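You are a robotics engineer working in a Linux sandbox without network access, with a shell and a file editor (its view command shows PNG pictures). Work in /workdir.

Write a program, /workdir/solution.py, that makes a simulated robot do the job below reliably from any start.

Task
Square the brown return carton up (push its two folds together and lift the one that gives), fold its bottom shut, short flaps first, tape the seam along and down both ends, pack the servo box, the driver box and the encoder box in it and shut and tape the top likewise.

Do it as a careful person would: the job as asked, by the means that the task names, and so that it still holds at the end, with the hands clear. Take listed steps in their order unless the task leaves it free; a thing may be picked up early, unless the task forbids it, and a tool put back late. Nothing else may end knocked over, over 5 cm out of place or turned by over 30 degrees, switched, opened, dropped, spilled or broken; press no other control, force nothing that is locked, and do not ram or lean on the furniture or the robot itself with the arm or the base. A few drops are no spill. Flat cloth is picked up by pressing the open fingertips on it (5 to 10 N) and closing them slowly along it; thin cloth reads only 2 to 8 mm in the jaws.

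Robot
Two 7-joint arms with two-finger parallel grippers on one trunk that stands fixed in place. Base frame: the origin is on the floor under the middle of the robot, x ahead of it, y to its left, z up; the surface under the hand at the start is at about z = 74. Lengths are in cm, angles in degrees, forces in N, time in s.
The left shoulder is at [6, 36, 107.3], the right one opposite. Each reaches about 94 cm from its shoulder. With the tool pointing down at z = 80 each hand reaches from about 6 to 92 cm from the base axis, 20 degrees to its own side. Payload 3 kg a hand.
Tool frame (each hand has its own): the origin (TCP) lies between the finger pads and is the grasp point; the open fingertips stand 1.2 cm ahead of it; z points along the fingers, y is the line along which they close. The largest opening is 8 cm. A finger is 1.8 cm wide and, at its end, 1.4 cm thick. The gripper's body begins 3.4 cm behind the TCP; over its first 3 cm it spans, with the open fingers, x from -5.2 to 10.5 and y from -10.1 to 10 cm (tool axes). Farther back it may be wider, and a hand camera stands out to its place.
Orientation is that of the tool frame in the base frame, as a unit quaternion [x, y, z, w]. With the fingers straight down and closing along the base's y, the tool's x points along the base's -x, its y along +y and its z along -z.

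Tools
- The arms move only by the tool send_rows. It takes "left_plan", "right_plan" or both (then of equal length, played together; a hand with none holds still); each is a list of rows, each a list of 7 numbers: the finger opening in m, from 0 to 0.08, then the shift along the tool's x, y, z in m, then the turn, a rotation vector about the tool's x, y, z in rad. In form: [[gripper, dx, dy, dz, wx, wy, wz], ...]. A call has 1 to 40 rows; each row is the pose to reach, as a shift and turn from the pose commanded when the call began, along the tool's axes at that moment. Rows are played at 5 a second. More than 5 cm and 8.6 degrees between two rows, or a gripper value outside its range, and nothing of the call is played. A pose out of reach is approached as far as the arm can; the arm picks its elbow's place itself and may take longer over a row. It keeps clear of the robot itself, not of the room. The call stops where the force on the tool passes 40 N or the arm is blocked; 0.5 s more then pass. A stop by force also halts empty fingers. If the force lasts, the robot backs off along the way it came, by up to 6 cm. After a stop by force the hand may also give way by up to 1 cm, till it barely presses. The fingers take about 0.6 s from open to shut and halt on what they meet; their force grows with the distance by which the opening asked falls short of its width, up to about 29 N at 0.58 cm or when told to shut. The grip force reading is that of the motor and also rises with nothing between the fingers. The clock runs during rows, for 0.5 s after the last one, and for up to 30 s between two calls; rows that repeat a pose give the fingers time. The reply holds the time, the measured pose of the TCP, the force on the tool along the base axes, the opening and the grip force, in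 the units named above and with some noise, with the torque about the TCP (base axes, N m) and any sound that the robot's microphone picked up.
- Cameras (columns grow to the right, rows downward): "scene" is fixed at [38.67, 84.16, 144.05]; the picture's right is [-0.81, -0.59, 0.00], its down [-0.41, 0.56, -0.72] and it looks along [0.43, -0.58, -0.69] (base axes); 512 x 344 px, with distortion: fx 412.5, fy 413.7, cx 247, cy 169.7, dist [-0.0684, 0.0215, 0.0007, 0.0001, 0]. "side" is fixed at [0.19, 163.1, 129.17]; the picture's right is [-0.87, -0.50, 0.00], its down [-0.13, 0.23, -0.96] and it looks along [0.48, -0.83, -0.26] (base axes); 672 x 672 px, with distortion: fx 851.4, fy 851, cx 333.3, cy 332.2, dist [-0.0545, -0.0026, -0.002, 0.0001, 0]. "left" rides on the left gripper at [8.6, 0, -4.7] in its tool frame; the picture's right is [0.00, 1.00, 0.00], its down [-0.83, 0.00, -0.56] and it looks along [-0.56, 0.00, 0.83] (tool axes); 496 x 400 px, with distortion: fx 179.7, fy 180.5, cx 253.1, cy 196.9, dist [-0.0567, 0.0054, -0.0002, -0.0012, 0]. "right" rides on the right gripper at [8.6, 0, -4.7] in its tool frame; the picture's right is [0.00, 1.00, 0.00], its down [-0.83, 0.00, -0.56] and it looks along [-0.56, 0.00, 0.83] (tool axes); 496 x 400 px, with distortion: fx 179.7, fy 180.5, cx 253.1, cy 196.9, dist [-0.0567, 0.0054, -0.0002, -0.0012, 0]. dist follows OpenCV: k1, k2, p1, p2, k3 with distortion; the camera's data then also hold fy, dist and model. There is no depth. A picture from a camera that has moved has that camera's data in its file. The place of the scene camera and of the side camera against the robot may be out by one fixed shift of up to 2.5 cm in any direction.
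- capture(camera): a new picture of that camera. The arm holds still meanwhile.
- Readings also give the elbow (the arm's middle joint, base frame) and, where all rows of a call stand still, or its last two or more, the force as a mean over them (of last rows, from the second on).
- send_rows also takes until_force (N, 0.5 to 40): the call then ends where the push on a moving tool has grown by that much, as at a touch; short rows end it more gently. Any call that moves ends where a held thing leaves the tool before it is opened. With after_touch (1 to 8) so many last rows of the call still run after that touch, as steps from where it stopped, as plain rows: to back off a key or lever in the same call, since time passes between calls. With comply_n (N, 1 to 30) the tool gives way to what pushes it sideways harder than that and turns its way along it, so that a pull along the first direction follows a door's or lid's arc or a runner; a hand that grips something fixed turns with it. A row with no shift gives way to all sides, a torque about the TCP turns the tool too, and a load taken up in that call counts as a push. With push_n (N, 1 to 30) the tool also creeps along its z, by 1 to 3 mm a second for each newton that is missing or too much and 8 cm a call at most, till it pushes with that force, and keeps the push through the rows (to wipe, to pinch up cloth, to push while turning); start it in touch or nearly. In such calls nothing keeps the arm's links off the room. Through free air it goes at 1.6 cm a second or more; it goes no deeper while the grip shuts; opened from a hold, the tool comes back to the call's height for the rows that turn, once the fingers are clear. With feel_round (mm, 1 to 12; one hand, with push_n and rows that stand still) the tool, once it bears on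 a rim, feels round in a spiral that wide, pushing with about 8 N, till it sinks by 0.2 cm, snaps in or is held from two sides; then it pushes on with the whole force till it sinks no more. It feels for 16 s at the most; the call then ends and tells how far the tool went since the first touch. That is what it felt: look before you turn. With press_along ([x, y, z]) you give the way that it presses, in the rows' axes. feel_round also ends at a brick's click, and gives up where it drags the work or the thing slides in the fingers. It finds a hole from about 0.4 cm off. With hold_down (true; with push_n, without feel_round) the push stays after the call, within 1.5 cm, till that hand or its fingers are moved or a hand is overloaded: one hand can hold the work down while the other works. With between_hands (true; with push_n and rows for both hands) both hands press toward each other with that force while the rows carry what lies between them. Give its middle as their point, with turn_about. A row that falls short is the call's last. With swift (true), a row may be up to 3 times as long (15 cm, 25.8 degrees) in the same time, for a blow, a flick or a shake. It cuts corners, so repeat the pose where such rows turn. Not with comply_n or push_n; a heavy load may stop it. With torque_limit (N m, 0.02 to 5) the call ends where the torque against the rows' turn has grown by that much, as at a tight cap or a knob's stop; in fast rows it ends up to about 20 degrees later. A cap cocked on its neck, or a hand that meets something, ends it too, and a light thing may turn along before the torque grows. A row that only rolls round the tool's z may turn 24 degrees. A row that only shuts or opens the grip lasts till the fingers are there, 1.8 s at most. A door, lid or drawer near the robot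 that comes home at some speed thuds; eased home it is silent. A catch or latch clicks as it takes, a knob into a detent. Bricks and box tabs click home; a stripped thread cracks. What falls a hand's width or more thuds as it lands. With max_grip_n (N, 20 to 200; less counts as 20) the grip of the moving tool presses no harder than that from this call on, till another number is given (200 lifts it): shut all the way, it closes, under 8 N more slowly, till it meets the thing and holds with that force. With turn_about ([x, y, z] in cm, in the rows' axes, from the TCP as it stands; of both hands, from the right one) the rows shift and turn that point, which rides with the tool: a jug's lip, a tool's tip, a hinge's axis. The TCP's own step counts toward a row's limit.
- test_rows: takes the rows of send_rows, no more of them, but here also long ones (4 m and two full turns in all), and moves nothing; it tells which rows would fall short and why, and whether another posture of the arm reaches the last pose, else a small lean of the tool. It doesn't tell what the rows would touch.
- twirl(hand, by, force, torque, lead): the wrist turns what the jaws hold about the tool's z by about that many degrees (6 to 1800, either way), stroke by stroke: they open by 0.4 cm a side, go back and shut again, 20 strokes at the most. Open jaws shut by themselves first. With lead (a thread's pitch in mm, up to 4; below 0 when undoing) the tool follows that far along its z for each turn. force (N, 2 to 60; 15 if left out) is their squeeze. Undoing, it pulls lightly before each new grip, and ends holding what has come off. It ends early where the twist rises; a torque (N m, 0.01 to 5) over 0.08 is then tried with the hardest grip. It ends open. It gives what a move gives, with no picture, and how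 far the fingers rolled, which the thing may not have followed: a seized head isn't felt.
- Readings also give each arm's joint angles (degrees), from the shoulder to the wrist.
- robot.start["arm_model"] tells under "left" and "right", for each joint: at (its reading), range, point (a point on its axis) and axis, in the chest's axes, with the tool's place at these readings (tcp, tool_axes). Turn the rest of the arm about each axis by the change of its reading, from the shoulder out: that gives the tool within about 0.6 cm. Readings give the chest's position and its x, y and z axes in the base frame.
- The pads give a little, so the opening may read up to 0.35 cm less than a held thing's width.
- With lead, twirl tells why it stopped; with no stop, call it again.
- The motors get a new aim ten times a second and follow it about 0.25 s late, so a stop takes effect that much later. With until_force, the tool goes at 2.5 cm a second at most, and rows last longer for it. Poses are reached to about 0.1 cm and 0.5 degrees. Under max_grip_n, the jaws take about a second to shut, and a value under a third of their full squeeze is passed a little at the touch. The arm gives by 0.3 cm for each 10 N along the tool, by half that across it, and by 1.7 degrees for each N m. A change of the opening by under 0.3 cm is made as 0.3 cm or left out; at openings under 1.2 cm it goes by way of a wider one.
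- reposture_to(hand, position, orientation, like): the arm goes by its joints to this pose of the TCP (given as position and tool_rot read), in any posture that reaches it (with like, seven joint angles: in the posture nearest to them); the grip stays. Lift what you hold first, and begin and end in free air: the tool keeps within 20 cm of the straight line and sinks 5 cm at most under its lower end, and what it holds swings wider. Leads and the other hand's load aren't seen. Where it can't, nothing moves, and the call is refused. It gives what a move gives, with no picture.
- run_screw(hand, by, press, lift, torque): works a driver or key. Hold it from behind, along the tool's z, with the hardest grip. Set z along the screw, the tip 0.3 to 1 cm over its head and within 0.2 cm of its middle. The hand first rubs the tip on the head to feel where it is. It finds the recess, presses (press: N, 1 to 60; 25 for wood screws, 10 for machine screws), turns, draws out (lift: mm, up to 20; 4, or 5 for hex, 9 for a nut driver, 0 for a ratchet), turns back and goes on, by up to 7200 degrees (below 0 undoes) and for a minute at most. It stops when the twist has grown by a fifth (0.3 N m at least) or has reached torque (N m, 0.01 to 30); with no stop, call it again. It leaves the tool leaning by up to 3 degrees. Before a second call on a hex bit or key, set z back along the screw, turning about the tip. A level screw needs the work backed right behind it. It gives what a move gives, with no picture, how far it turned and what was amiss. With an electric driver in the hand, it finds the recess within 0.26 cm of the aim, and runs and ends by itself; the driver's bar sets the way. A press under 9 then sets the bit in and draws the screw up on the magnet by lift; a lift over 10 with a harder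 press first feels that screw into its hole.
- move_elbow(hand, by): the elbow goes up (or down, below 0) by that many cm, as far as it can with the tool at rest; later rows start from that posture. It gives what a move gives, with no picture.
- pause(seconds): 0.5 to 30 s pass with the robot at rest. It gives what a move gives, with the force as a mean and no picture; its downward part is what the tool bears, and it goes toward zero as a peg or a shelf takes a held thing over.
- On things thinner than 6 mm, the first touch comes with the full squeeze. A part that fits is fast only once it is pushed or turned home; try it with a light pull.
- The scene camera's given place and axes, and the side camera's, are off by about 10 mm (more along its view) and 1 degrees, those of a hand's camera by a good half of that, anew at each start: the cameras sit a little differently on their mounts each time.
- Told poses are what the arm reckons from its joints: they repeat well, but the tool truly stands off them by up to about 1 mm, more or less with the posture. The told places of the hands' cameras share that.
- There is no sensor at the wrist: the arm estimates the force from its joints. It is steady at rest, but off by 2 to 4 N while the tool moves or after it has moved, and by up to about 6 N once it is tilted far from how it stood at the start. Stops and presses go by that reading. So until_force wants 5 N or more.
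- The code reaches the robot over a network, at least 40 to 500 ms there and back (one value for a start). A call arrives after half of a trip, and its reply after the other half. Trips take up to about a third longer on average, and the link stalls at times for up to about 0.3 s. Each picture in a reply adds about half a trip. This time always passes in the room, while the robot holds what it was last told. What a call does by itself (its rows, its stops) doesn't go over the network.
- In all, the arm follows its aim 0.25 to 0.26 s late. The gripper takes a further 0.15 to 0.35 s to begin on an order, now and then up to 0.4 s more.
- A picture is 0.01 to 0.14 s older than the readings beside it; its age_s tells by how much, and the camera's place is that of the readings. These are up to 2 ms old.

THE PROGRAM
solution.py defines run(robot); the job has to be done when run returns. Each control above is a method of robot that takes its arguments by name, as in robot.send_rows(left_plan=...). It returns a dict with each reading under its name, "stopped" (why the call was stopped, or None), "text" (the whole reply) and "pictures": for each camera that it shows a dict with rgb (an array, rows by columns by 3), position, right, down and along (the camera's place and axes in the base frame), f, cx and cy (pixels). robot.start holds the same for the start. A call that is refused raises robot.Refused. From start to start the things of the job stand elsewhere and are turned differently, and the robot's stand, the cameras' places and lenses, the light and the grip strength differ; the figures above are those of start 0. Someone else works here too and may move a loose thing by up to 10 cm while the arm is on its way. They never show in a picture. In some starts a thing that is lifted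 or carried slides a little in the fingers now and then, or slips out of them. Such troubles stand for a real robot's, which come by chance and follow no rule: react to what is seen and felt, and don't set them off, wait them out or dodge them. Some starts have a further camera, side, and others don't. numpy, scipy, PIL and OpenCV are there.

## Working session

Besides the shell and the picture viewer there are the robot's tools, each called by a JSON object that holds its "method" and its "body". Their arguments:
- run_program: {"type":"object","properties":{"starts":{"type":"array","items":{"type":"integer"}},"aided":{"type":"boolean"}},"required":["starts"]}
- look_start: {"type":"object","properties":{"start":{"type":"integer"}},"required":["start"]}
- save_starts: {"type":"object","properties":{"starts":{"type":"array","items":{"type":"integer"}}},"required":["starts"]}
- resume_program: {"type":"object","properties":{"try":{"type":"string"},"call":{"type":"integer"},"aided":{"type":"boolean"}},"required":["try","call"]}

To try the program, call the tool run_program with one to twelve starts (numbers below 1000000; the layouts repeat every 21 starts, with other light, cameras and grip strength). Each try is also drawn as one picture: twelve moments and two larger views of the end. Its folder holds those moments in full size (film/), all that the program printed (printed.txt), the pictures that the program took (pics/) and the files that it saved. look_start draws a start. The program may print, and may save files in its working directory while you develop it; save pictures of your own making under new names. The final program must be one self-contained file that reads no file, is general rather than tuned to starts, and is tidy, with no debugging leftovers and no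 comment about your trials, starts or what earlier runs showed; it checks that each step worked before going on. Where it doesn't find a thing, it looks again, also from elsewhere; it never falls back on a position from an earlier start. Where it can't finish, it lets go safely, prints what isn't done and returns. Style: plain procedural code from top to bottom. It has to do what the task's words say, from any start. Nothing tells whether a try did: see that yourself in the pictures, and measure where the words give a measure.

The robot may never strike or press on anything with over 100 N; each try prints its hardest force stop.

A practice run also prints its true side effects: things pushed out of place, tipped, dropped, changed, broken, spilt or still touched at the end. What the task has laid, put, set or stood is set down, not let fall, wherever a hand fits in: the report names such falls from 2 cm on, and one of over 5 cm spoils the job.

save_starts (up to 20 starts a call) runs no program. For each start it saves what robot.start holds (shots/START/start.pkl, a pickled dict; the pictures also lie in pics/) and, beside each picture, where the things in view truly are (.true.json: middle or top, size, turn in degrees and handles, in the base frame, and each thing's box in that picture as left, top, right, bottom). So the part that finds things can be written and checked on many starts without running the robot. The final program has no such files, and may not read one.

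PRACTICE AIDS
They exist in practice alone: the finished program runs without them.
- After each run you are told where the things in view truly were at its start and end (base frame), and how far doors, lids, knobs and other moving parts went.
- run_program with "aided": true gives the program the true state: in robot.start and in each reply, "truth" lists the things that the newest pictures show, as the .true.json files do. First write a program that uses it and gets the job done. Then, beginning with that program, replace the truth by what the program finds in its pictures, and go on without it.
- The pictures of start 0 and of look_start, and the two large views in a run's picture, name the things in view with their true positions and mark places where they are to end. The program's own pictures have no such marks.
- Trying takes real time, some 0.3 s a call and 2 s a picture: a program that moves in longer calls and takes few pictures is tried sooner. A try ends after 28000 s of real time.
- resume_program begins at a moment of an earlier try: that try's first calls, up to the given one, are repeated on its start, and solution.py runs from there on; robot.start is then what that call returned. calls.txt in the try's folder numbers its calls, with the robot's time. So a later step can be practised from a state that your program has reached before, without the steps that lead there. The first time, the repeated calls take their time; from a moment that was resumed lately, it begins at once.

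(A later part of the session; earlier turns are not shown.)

{"method": "resume_program", "body": {"try": "052_start6", "call": 260, "aided": true}}

```text
start 6: the program ran to its end; ended at 902 s after 76 calls; force stops 0; side effects: none; picture: runs/053_start6/film.png
truly, at the start (base frame, cm): brown return carton middle [73.8, 34.0, 74.2], turned -99.0 degrees; servo box middle [65.6, 67.5, 76.1], turned 174.0 degrees; brown return carton inside top [69.9, 34.6, 81.3], turned -99.0 degrees; driver box middle [84.7, 67.3, 75.5], turned -116.0 degrees; encoder box middle [74.3, -18.6, 75.7], turned 60.0 degrees; brown return carton right bottom flap middle [63.5, 18.5, 74.4], turned to -0.0 degrees (shut 90.0, open 0.0); brown return carton back bottom flap middle [63.5, 21.5, 75.1], turned to 0.0 degrees (shut 90.0, open 0.0); brown return carton back wall middle [71.6, 20.2, 75.1], turned to 178.0 degrees (shut 90.0, open 0.0); brown return carton back top flap middle [79.6, 18.9, 75.1], turned to 0.0 degrees (shut 90.0, open 0.0); brown return carton front bottom flap middle [65.8, 35.3, 74.2], turned to 0.0 degrees (shut 90.0, open 0.0); red tape gun middle [82.2, -1.8, 76.9], turned 3.0 degrees; brown return carton left bottom flap middle [66.6, 38.2, 74.8], turned to 0.0 degrees (shut 90.0, open 0.0)
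truly, at the end (base frame, cm): brown return carton middle [73.2, 18.6, 78.7], turned -91.0 degrees; brown return carton inside top [66.0, 18.7, 74.8], turned -91.0 degrees; brown return carton left top flap middle [66.2, 25.0, 82.9], turned to 89.9 degrees (shut 90.0, open 0.0); brown return carton left wall middle [66.1, 28.6, 78.7], turned to 87.6 degrees (shut 90.0, open 0.0); brown return carton back top flap middle [62.4, 18.1, 83.3], turned to 90.1 degrees (shut 90.0, open 0.0); brown return carton front top flap middle [69.6, 18.6, 83.3], turned to 90.3 degrees (shut 90.0, open 0.0); brown return carton right top flap middle [65.8, 11.8, 82.9], turned to 89.9 degrees (shut 90.0, open 0.0); brown return carton back wall middle [58.8, 18.2, 78.7], turned to 92.4 degrees (shut 90.0, open 0.0); brown return carton right wall middle [65.9, 8.2, 78.7], turned to 87.6 degrees (shut 90.0, open 0.0); red tape gun middle [79.2, -7.7, 76.9], turned 0.0 degrees
truly, parts that move: brown return carton right bottom flap turns from 90 (shut) to 0 (open) degrees: -0 at the start, -0 to 89.9 on the way, 89.7 at the end; brown return carton back bottom flap turns from 90 (shut) to 0 (open) degrees: 0 at the start, 0 to 90.2 on the way, 90 at the end; brown return carton back wall turns from 90 (shut) to 0 (open) degrees: 178 at the start, 92.4 to 178 on the way, 92.4 at the end; brown return carton back top flap turns from 90 (shut) to 0 (open) degrees: 0 at the start, -53.7 to 90.1 on the way, 90.1 at the end; brown return carton front bottom flap turns from 90 (shut) to 0 (open) degrees: 0 at the start, 0 to 90.1 on the way, 90 at the end; brown return carton left bottom flap turns from 90 (shut) to 0 (open) degrees: 0 at the start, 0 to 89.9 on the way, 89.7 at the end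; brown return carton left top flap turns from 90 (shut) to 0 (open) degrees: -64.7 at the start, -64.7 to 108.2 on the way, 89.9 at the end; brown return carton right top flap turns from 90 (shut) to 0 (open) degrees: -66 at the start, -66 to 107.4 on the way, 89.9 at the end
#### long2 (call 271, t=726) C73.5,17.1,78.7_y-93_t90 bb=90 bt=34 fb=90 ft=30 lb=90 lt=88 lw=88 rb=90 rt=88
#### tape2 (call 334, t=901) C73.2,18.6,78.7_y-91_t90 bb=90 bt=90 fb=90 ft=90 lt=90 lw=88 rb=90 rt=90
```

View /workdir/runs/053_start6/film.png

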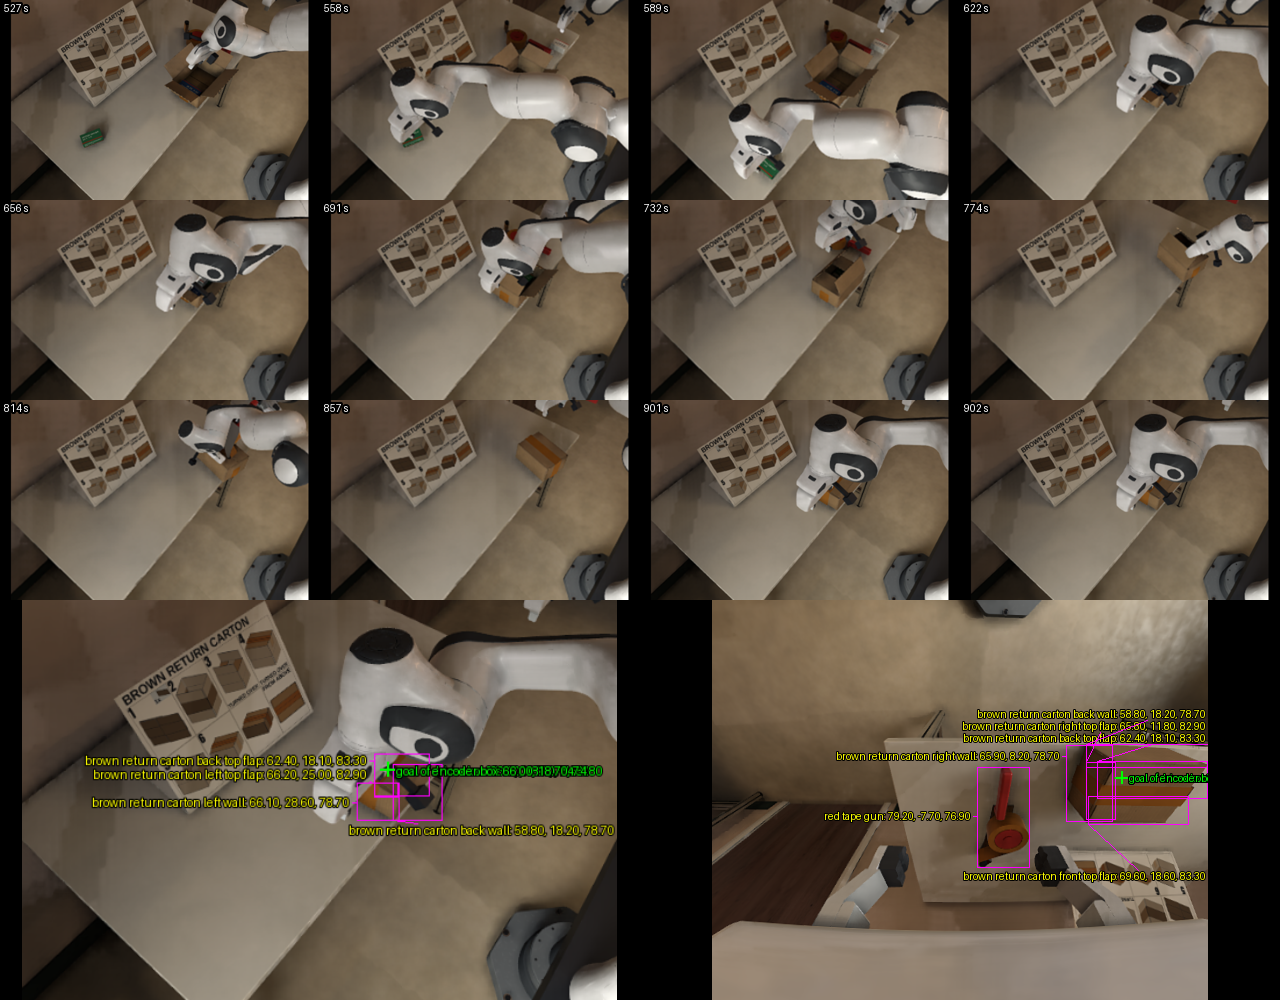

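```bash
cd /workdir; dev/lg 75; ls runs/053_start6 runs/053_start6/*/ | head -50
```

```text
261 find_carton:815 L65.9,24.1,107.0 F0,0,0 R57.1,-4.0,104.1 F1,-1,2 | C73.4,17.2,78.7_y-93_t90 bb=90 bt=-54 fb=90 ft=-50 lb=90 lt=50 lw=88 rb=90 rt=47  
   carton top [66.21 17.28  0.  ] 87.0
264 fold_long_flaps_in_turn:562 L70.4,16.9,91.5 F2,0,-2 q-15,38,37 R51.0,18.1,85.2 F2,0,2 |   
265 fold_long_flaps_in_turn:563 L70.5,16.9,84.6 F-2,-0,4 q-12,44,33 | C73.5,17.1,78.7_y-92_t90 lt=88 rt=87 [servo_66.8,23.5,76.8_y-2_t0] [drive_66.7,11.1,76.2_y-3_t0] [encod_66.8,16.4,76.2_y
266 fold_long_flaps_in_turn:564 R61.4,17.6,85.7 F4,2,12 | C73.5,17.1,78.7_y-93_t90 bt=74 rt=89 [drive_66.7,11.2,76.2_y-3_t0]  
   limit? right [56.7, 48.0, -11.0, 87.5, -74.3, 33.5, 115.7]
267 fold_long_flaps_in_turn:565 L70.4,16.9,87.5 F0,-1,-1 q-13,41,35 | bt=75  
   limit? right [56.7, 48.0, -11.0, 87.5, -74.3, 33.4, 115.8]
268 fold_long_flaps_in_turn:566 L82.0,16.4,85.8 F1,-1,-0 q3,71,30 | bt=77  
   limit? right [56.7, 48.1, -11.0, 87.5, -74.2, 33.4, 115.8]
269 fold_long_flaps_in_turn:567 L70.4,17.0,85.5 F-6,0,10 q-8,56,35 R61.3,17.5,85.5 F1,1,9 | bt=78 ft=78 lt=89 [drive_66.6,11.1,76.2_y-3_t0] [encod_66.7,16.4,76.2_y177_t4]  
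   limit? right [56.7, 48.1, -11.0, 87.5, -74.2, 33.4, 115.8]
270 fold_long_flaps_in_turn:568 L72.5,17.0,89.2 F1,0,-1 q-12,46,36 R59.5,17.6,88.2 F-1,-0,-1 | bt=34 ft=30 lt=88 rt=88 [encod_66.7,16.4,76.2_y176_t4]  
271 fold_long_flaps_in_turn:569 L72.4,17.1,95.1 F1,1,-2 q-13,42,38 R59.5,17.5,94.2 F-1,-2,-1 |   
#### long2
272 find_carton:815 L66.0,23.9,107.1 F1,0,-1 R56.9,-3.9,104.1 F0,0,2 |   
   carton top [66.31 17.18  0.  ] 87.0
275 find_gun:794 R76.4,-7.8,96.1 F2,-1,2 |   
277 take_gun:346 R75.0,-9.9,82.9 F-1,-0,0 o4.99 |   
278 take_gun:347 R75.1,-9.8,77.0 F-0,0,3 o4.99 |   
279 set_jaws:184 R75.0,-9.8,77.0 F1,0,3 o2.21 | sw16.4,-0.0  
280 tape_seam:702 R75.0,-9.9,79.9 F-1,0,-4 o2.21 | sw16.4,-0.1  
281 tape_seam:703 R66.0,-23.9,104.0 F-2,-1,-5 o2.21 | sw17.0,-0.1  
282 press_flaps:621 L66.8,24.7,90.3 F0,-2,0 q-26,29,33 | sw16.4,-0.1  
283 press_flaps:622 L66.9,24.8,85.5 F-0,-2,14 q-25,35,32 | bt=81 ft=76 lt=89 rt=89  
284 slide_carton:638 L58.7,-0.5,85.2 F-0,4,9 q81,41,-39 | C67.4,4.0,78.7_y-18_t90 bt=84 ft=83 lt=90 rt=90 [servo_59.5,-0.8,76.8_y73_t0] [drive_71.4,-4.2,76.2_y72_t0] [encod_66.4,-2.7,76.2_y-
285 lift_off:626 L58.5,-0.7,90.8 F0,-1,-1 q90,37,-50 | bt=40 ft=40 lt=88 rt=88 [encod_66.3,-2.7,76.2_y-108_t4] sw16.4,-0.0  
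286 find_carton:818 L66.1,-2.0,107.0 F1,-0,-1 q69,42,-55 |   
288 find_carton:819 L53.9,9.9,103.0 F1,-0,-0 q100,8,-73 | sw17.0,0.0  
   carton top [65.46 -2.92  0.  ] 162.0
290 press_flaps:621 L58.4,-0.6,90.2 F-0,-1,0 q81,32,-41 | sw17.0,-0.0  
291 press_flaps:622 L58.4,-0.6,85.5 F-0,-0,15 q71,36,-28 | bt=80 ft=80 lt=89 rt=89 sw17.0,-0.1  
292 run_tape:676 R76.2,-6.3,107.0 F-2,-3,-2 o2.21 | bt=81 ft=81 sw16.4,-0.1  
293 roll:659 R82.3,-8.4,95.3 F-1,-2,-0 o2.21 | sw16.9,-0.0  
294 roll:659 R80.8,-7.9,95.3 F3,-2,-2 o2.21 | sw16.5,-0.1 rip 
295 roll:659 R79.7,-7.7,98.1 F2,-4,-3 o2.27 | C67.4,4.0,78.8_y-18_t90 sw17.1,-0.0 rip snap rip 
296 roll:659 R79.8,-7.6,100.9 F3,-4,-4 o2.27 | C67.3,4.0,78.8_y-18_t90 bt=82 ft=82 [servo_59.4,-0.8,76.8_y73_t0] [drive_71.3,-4.2,76.3_y72_t1] [encod_66.3,-2.7,76.3_y-108_t4] sw17.1,0.0 rip 
297 roll:659 L58.4,-0.6,85.3 F0,-1,12 q71,36,-28 R76.2,-6.3,104.2 F-2,-2,-2 o2.21 | C67.4,4.0,78.7_y-18_t90 bt=83 ft=83 rt=90 [servo_59.5,-0.8,76.8_y73_t0] [drive_71.4,-4.2,76.2_y72_t0] [enc
298 roll:659 R75.5,-6.2,104.2 F-1,-2,-3 o2.21 | lt=90 sw16.5,0.1  
299 roll:659 L58.4,-0.6,84.9 F1,-2,4 q70,37,-28 R72.8,-5.2,103.4 F1,-4,8 o2.21 q-1,28,20 | bt=90 ft=90 sw16.8,-0.0 rip 
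300 roll:659 R70.0,-4.2,103.4 F1,-3,8 o2.21 q-1,25,22 |  rip 
301 run_tape:682 L57.4,-0.3,87.7 F0,0,-0 q77,33,-34 | sw16.9,-0.0  
302 run_tape:683 L69.0,2.8,85.7 F1,-2,-0 | sw17.3,-0.0  
303 run_tape:685 L69.0,2.8,84.9 F-4,-0,9 | sw16.7,0.1  
304 roll:659 R64.7,-2.5,103.4 F0,-2,10 o2.21 q-1,19,23 | sw17.3,0.0 rip rip 
305 roll:659 R60.5,-1.2,103.5 F1,-4,8 o2.21 q-1,14,25 | sw17.0,0.0 rip 
306 roll:659 R56.1,0.2,103.4 F-1,-3,9 o2.21 q-0,10,26 | sw16.8,0.0 rip rip 
307 roll:659 R35.8,2.1,87.3 F-1,-2,-2 o2.21 q9,22,28 | sw17.2,0.0  
308 run_tape:688 L67.4,-2.1,85.7 F0,-1,-1 | sw16.8,0.1  
309 run_tape:689 L67.4,-2.1,84.9 F-4,-1,10 | sw16.7,0.0  
310 roll:659 R36.1,2.0,87.4 F-1,-3,-1 o2.21 q8,22,28 | sw16.8,0.1  
311 roll:659 L67.7,-2.0,84.9 F4,-2,7 R36.5,1.8,83.4 F-10,1,-0 o2.21 q10,32,24 | C67.7,4.2,78.7_y-15_t90 [servo_60.0,-0.9,76.8_y75_t0] [drive_72.0,-3.9,76.2_y74_t0] [encod_66.9,-2.5,76.2_y-10
312 roll:659 R36.5,1.8,80.4 F-11,0,0 o2.21 q10,38,21 |  snap rip rip 
313 roll:659 R41.7,1.7,102.9 F-1,-1,-3 o2.21 q6,-10,33 | sw17.1,0.1 snap 
314 lift_off:626 L67.4,-2.1,90.3 F0,-1,-1 | [servo_59.9,-0.9,76.8_y75_t0] sw16.9,0.1  
315 rest:219 L58.1,46.1,106.1 F0,-0,-0 q19,-3,-29 | sw16.9,0.0  
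316 raise_elbow:210 L58.0,46.0,106.0 F0,-0,0 R41.7,1.8,102.9 F-2,-1,-2 o2.21 q6,-10,33 | sw16.9,0.1  
317 roll:659 R56.9,-1.1,107.7 F-2,-1,-1 o2.21 q0,3,26 | sw16.6,0.1  
318 tape_seam:709 R66.0,-24.1,104.1 F2,0,-2 o2.21 | sw17.6,0.0  
319 find_carton:818 L66.0,-2.0,106.9 F1,-0,-0 | sw17.3,0.1  
321 find_carton:819 L54.1,10.0,103.0 F1,-0,-1 R66.0,-24.1,104.1 F-2,0,-2 o2.21 |   
   carton top [66.12 -2.81  0.  ] 165.0
323 press_flaps:621 L58.7,-0.8,90.0 F-0,-2,0 |   
324 press_flaps:622 L58.8,-0.7,84.9 F-2,2,8 |   
325 slide_carton:638 L65.7,25.7,85.0 F-2,-1,10 q-61,67,69 | C73.1,19.0,78.7_y-87_t90 [servo_65.9,24.7,76.8_y3_t0] [drive_66.9,12.4,76.2_y3_t0] [encod_66.5,17.6,76.2_y-178_t4]  
326 slide_carton:638 L66.2,25.7,85.0 F-2,1,9 q-60,68,69 | C73.2,18.6,78.7_y-91_t90 [servo_66.3,24.7,76.8_y0_t0] [drive_66.5,12.4,76.2_y-1_t0] [encod_66.5,17.6,76.2_y179_t4]  
327 lift_off:626 L66.2,25.7,90.6 F1,-1,-2 q-62,64,75 R66.0,-24.1,104.1 F0,-3,-1 o2.21 | sw17.9,0.1  
328 rest:219 L58.0,46.0,105.9 F1,-1,-1 q-104,22,98 |   
329 raise_elbow:210 L58.0,46.0,106.0 F0,-0,-0 R66.0,-24.1,104.1 F0,-1,-2 o2.21 |   
330 lay_gun:355 R74.7,-9.4,78.8 F-0,-0,-2 o2.21 | rb=90 sw17.8,0.1  
331 lay_gun:356 R74.8,-9.4,77.0 F-1,-0,-0 o2.21 | sw17.8,0.0  
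332 set_jaws:184 R74.8,-9.4,76.9 F-0,0,1 o4.99 | [red t_79.2,-7.7,76.9_y0_t0]  
333 lay_gun:358 R74.8,-9.4,84.9 F-1,1,0 o4.99 |   
334 rest:219 R56.1,-18.1,106.1 F-1,-0,2 |   
#### tape2
runs/053_start6:
calls.txt
film
film.png
log.txt
look_001_top_left.pkl
look_002_top_right.pkl
look_003_top_left.pkl
look_004_top_right.pkl
look_005_gun_right.pkl
look_006_top_left.pkl
look_007_top_left.pkl
look_008_top_left.pkl
look_009_top_left.pkl
pics
printed.txt
solution.py

runs/053_start6/film/:
00_527s.png
01_558s.png
02_589s.png
03_622s.png
04_656s.png
05_691s.png
06_732s.png
07_774s.png
08_814s.png
09_857s.png
10_901s.png
11_902s.png

runs/053_start6/pics/:
318_left.json
318_left.png
319_right.json
319_right.png
330_left.json
330_left.png
331_right.json
331_right.png
333_right.json
333_right.png
344_left.json
344_left.png
346_left.json
346_left.png
379_left.json
379_left.png
382_left.json
```

```bash
cd /workdir; W=400 dev/lg 75 | grep -E "^(294|295|296|297|311|312|313) " | sed -e 's/\[[^]]*\]//g'; cat dev/lk.py dev/v.py dev/cam.py; ls runs/053_start6/pics | tail -8; python3 dev/lk.py view/a.png 1.5 2 runs/053_start6/look_00[89]*.pkl
```

```text
294 roll:659 R80.8,-7.9,95.3 F3,-2,-2 o2.21 | sw16.5,-0.1 rip 
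295 roll:659 R79.7,-7.7,98.1 F2,-4,-3 o2.27 | C67.4,4.0,78.8_y-18_t90 sw17.1,-0.0 rip snap rip 
296 roll:659 R79.8,-7.6,100.9 F3,-4,-4 o2.27 | C67.3,4.0,78.8_y-18_t90 bt=82 ft=82    sw17.1,0.0 rip 
297 roll:659 L58.4,-0.6,85.3 F0,-1,12 q71,36,-28 R76.2,-6.3,104.2 F-2,-2,-2 o2.21 | C67.4,4.0,78.7_y-18_t90 bt=83 ft=83 rt=90    sw16.4,-0.0  
311 roll:659 L67.7,-2.0,84.9 F4,-2,7 R36.5,1.8,83.4 F-10,1,-0 o2.21 q10,32,24 | C67.7,4.2,78.7_y-15_t90    sw17.0,0.1 rip rip 
312 roll:659 R36.5,1.8,80.4 F-11,0,0 o2.21 q10,38,21 |  snap rip rip 
313 roll:659 R41.7,1.7,102.9 F-1,-1,-3 o2.21 q6,-10,33 | sw17.1,0.1 snap 
#!/usr/bin/env python3
"""lk.py out.png scale cols look.pkl... : montage of saved looks"""
import sys, pickle, numpy as np, cv2
out, sc, cols = sys.argv[1], float(sys.argv[2]), int(sys.argv[3]); ims=[]
for f in sys.argv[4:]:
    im=pickle.load(open(f,'rb'))['pic']['rgb']; im=cv2.resize(im,None,fx=sc,fy=sc,interpolation=cv2.INTER_AREA if sc<1 else cv2.INTER_CUBIC).copy()
    cv2.putText(im,f.split('/')[-2][:3]+f.split('look')[-1][:-4],(2,12),0,.45,(255,255,0)); ims.append(im)
while len(ims)%cols: ims.append(ims[0]*0)
cv2.imwrite(out,np.vstack([np.hstack(ims[i:i+cols]) for i in range(0,len(ims),cols)])[...,::-1])
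#!/usr/bin/env python3
"""v.py out.png scale cols file[:x0,y0,x1,y1] ... : montage"""
import sys
from PIL import Image
out, sc, cols = sys.argv[1], float(sys.argv[2]), int(sys.argv[3])
ims = []
for a in sys.argv[4:]:
    f, _, c = a.partition(':')
    im = Image.open(f).convert('RGB')
    if c: im = im.crop(tuple(int(v) for v in c.split(',')))
    ims.append(im.resize((int(im.width * sc), int(im.height * sc)), Image.LANCZOS))
w = max(i.width for i in ims); h = max(i.height for i in ims)
rows = (len(ims) + cols - 1) // cols
W = Image.new('RGB', (w * min(cols, len(ims)), h * rows))
for k, im in enumerate(ims): W.paste(im, ((k % cols) * w, (k // cols) * h))
W.save(out)
import numpy as np, cv2, pickle, json
def camR(pic): return np.column_stack([pic['right'], pic['down'], pic['along']])
def project(pic, P):
    q = (np.asarray(P, float) - np.array(pic['position'])) @ camR(pic)
    x, y = q[..., 0] / q[..., 2], q[..., 1] / q[..., 2]
    k1, k2, p1, p2, k3 = pic['dist']; r2 = x * x + y * y
    g = 1 + r2 * (k1 + r2 * (k2 + r2 * k3))
    return np.stack([pic['f'] * (x * g + 2 * p1 * x * y + p2 * (r2 + 2 * x * x)) + pic['cx'], pic['fy'] * (y * g + p1 * (r2 + 2 * y * y) + 2 * p2 * x * y) + pic['cy']], -1)
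def rays(pic, uv):
    K = np.array([[pic['f'], 0, pic['cx']], [0, pic['fy'], pic['cy']], [0, 0, 1]])
    n = cv2.undistortPointsIter(np.array(uv, float).reshape(-1, 1, 2), K, np.array(pic['dist'], float), None, None, (3, 50, 1e-9)).reshape(-1, 2)
    return np.c_[n, np.ones(len(n))] @ camR(pic).T
def ortho(pic, o, a, b, ar, br, res=0.05, grid=1):
    A, B = np.meshgrid(np.arange(ar[0], ar[1], res), np.arange(br[1], br[0], -res))
    uv = project(pic, o + A[..., None] * a + B[..., None] * b).astype(np.float32)
    im = cv2.remap(pic['rgb'], uv[..., 0], uv[..., 1], cv2.INTER_CUBIC)
    im = np.clip(255 * (im / 255.) ** 0.7, 0, 255).astype(np.uint8).copy()
    if grid:
        ov = im.copy()
        for x in np.arange(np.ceil(ar[0] / grid) * grid, ar[1], grid):
            c = int((x - ar[0]) / res); cv2.line(ov, (c, 0), (c, im.shape[0]), (0, 255, 255), 1); cv2.putText(im, '%g' % x, (c + 1, 10), 0, .35, (255, 255, 0)); cv2.putText(ov, '%g' % x, (c + 1, 10), 0, .35, (255, 255, 0))
        for y in np.arange(np.ceil(br[0] / grid) * grid, br[1], grid):
            c = int((br[1] - y) / res); cv2.line(ov, (0, c), (im.shape[1], c), (0, 255, 255), 1); cv2.putText(im, '%g' % y, (0, c - 1), 0, .35, (255, 255, 0)); cv2.putText(ov, '%g' % y, (0, c - 1), 0, .35, (255, 255, 0))
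        im = cv2.addWeighted(im, .8, ov, .2, 0)
    return im
def loadpic(f):
    d = json.load(open(f.replace('.png', '.json'))); d['rgb'] = cv2.imread(f)[..., ::-1].copy(); return d
def save(f, im): cv2.imwrite(f, im[..., ::-1])
379_left.json
379_left.png
382_left.json
382_left.png
395_scene.json
395_scene.png
396_side.json
396_side.png
```

View /workdir/view/a.png

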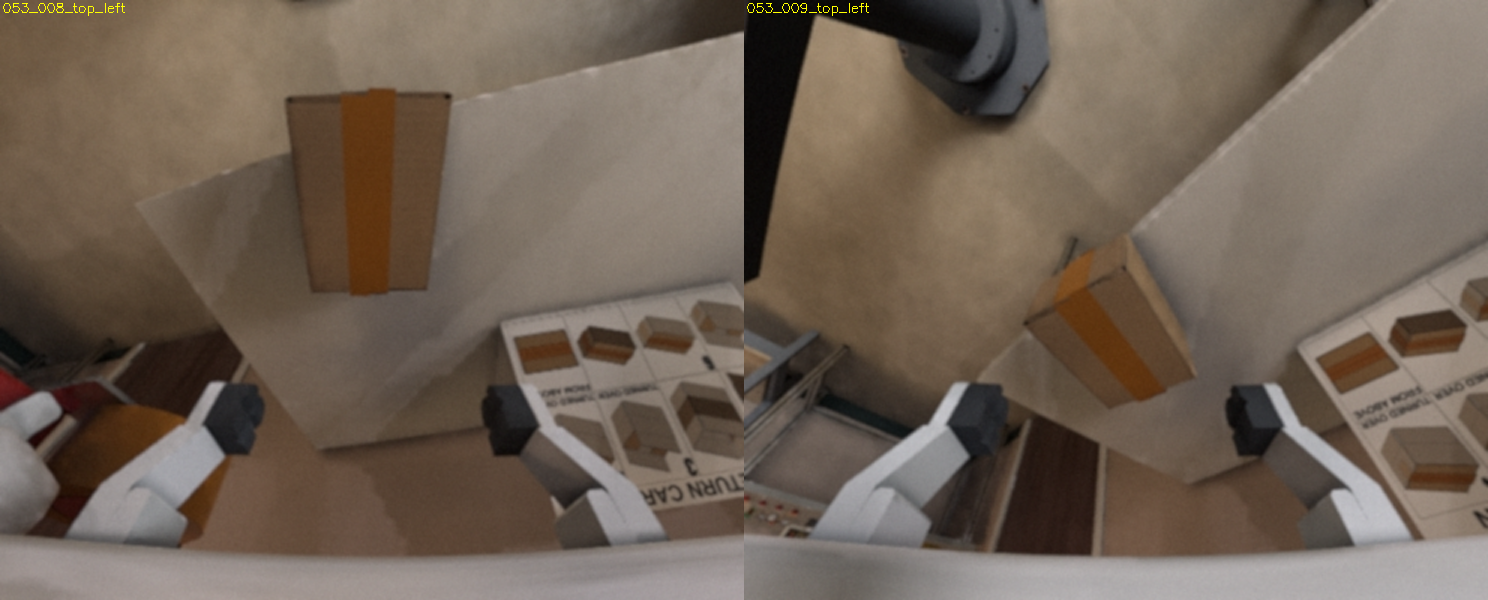

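```bash
cd /workdir; for r in 047 048 049; do echo $r; W=400 dev/lg 400 $r | grep -E "rip|snap" | sed -e 's/\[[^]]*\]//g' | cut -c1-150; done; ls runs/048_start6/*.pkl; python3 - <<'E'
import pickle
s=pickle.load(open('/workdir/shots/6/start.pkl','rb')); print(s.keys()); print(s['text'][:1500])
E
```

```text
047
104 roll:622 L58.4,0.1,92.4 F-4,1,12 R80.6,-3.9,105.2 F1,-4,-2 o2.27 | C64.6,-7.9,85.7_y-9_t90 sw17.7,0.0 rip 
105 roll:622 R80.6,-3.9,108.1 F2,-2,-4 o2.27 | sw17.7,0.1 rip 
108 roll:622 L58.4,0.2,91.8 F1,-2,2 R73.5,-2.1,110.4 F0,-2,7 o2.21 | C64.5,-7.6,85.6_y-8_t90 bb=90 fb=90 ft=2 sw17.3,0.1 rip 
109 roll:622 R70.6,-1.7,110.4 F1,-2,9 o2.21 | sw17.5,0.2 rip 
116 roll:622 R65.3,-0.8,110.5 F-0,-2,6 o2.21 | sw17.4,0.1 rip rip 
117 roll:622 R60.8,-0.1,110.5 F-0,-3,4 o2.21 | sw17.8,0.1 rip 
118 roll:622 R56.4,0.7,110.4 F-1,-2,6 o2.21 | sw17.3,0.1 rip rip 
136 roll:622 R30.2,3.0,99.6 F-2,-1,-4 o2.21 | C67.9,-6.9,85.6_y4_t90 sw17.7,0.1 snap 
048
104 roll:622 R80.7,-5.0,104.9 F4,-4,-5 o2.29 | sw16.8,0.1 rip 
105 roll:622 R80.7,-4.9,107.9 F3,-2,-4 o2.29 | sw16.7,0.2 rip 
108 roll:622 L58.4,-0.8,91.8 F0,-1,3 R73.5,-3.2,110.5 F-0,-0,12 o2.21 | bb=90 fb=90 sw17.1,0.2 rip 
109 roll:622 R70.7,-2.7,110.5 F1,-2,10 o2.21 |  rip 
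113 roll:622 R65.2,-1.8,110.5 F1,-1,13 o2.21 | C64.7,-8.8,85.6_y-8_t90 sw16.9,0.2 rip rip 
114 roll:622 R60.8,-1.1,110.5 F0,-1,12 o2.21 | sw17.3,0.2 rip 
115 roll:622 R56.3,-0.4,110.5 F-2,-3,12 o2.21 | sw16.8,0.2 rip rip 
118 roll:622 L67.2,4.4,91.8 F3,-2,8 R36.9,0.8,90.4 F-8,-1,1 o2.21 | C66.1,-8.5,85.6_y-4_t90 sw17.1,0.2 rip rip 
121 roll:622 R37.2,0.8,87.4 F-4,-2,2 o2.21 | C66.9,-8.2,85.6_y-1_t90 sw16.9,0.2 rip 
125 roll:622 R57.3,-0.8,114.5 F-3,-2,-2 o2.21 |  snap 
049
runs/048_start6/look_001_bottom_left.pkl
runs/048_start6/look_002_bottom_right.pkl
runs/048_start6/look_003_gun_right.pkl
runs/048_start6/look_004_bottom_left.pkl
runs/048_start6/look_005_bottom_left.pkl
runs/048_start6/look_006_bottom_left.pkl
runs/048_start6/look_007_bottom_left.pkl
runs/048_start6/look_008_bottom_left.pkl
runs/048_start6/look_009_bottom_right.pkl
runs/048_start6/look_010_lying_left.pkl
runs/048_start6/look_011_lying_right.pkl
runs/048_start6/look_012_top_left.pkl
runs/048_start6/look_013_top_right.pkl
dict_keys(['stopped', 'text', 'time', 'left_position', 'left_tool_rot', 'left_force', 'left_moment', 'left_opening', 'left_grasp_force', 'left_joint angles', 'left_elbow', 'right_position', 'right_tool_rot', 'right_force', 'right_moment', 'right_opening', 'right_grasp_force', 'right_joint angles', 'right_elbow', 'chest position', 'chest axes', 'pictures', 'arm_model'])
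time: 0.0
left_position: [20.81, 75.22, 100.53]
left_tool_rot: [0.0, 1.0, -0.001, 0.0]
left_force: [0.0, 0.0, 0.0]
left_moment: [0.0, 0.0, 0.0]
left_opening: 8.0
left_grasp_force: 0.1
left_joint angles: [-70.4, -17.1, 1.2, 147.6, 0.4, 49.5, -69.6]
left_elbow: [5.71, 34.6, 139.9]
right_position: [48.25, 5.07, 98.81]
right_tool_rot: [0.0, 1.0, 0.0, 0.0]
right_force: [0.0, 0.0, 0.0]
right_moment: [0.0, 0.0, 0.0]
right_opening: 8.0
right_grasp_force: 0.1
right_joint angles: [39.5, 12.1, 4.9, 115.6, -1.3, 52.4, 45.1]
right_elbow: [16.9, -26.09, 136.49]
chest position: [-0.02, 0.0, 107.29]
chest axes: [[1.0, 0.0, 0.0], [0.0, 1.0, 0.0], [0.0, 0.0, 1.0]]
```

```bash
cd /workdir
ls runs/*/look*.pkl | awk -F/ '{print $2}' | uniq -c; ls runs/040*/*.pkl runs/041*/*.pkl runs/051*/*.pkl | xargs -n1 basename | tr '\n' ' '
```

```text
      9 037_start6
      9 040_start6
      6 041_start6
      3 042_start6
      4 045_start6
      5 046_start6
      5 047_start6
     13 048_start6
      4 049_start6
      5 050_start6
      5 051_start6
     17 052_start6
      9 053_start6
look_001_servo_left.pkl look_002_driver_left.pkl look_003_encoder_right.pkl look_004_encoder_right.pkl look_005_gun_right.pkl look_006_flat_left.pkl look_007_flat_left.pkl look_008_lying_left.pkl look_009_lying_right.pkl look_001_lying_left.pkl look_002_lying_right.pkl look_003_bottom_left.pkl look_004_bottom_right.pkl look_005_bottom_left.pkl look_006_bottom_right.pkl look_001_top_left.pkl look_002_top_right.pkl look_003_top_left.pkl look_004_top_right.pkl look_005_servo_left.pkl 
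```

```bash
cd /workdir; python3 dev/lk.py view/a.png 0.85 4 runs/040*/look_00[13567]*.pkl runs/041*/look_00[1-6]*.pkl runs/048*/look_00[4589]*.pkl runs/048*/look_01[0-3]*.pkl runs/051*/look_00[1-4]*.pkl runs/053*/look_00[1-4]*.pkl
```

```text
(no output)
```

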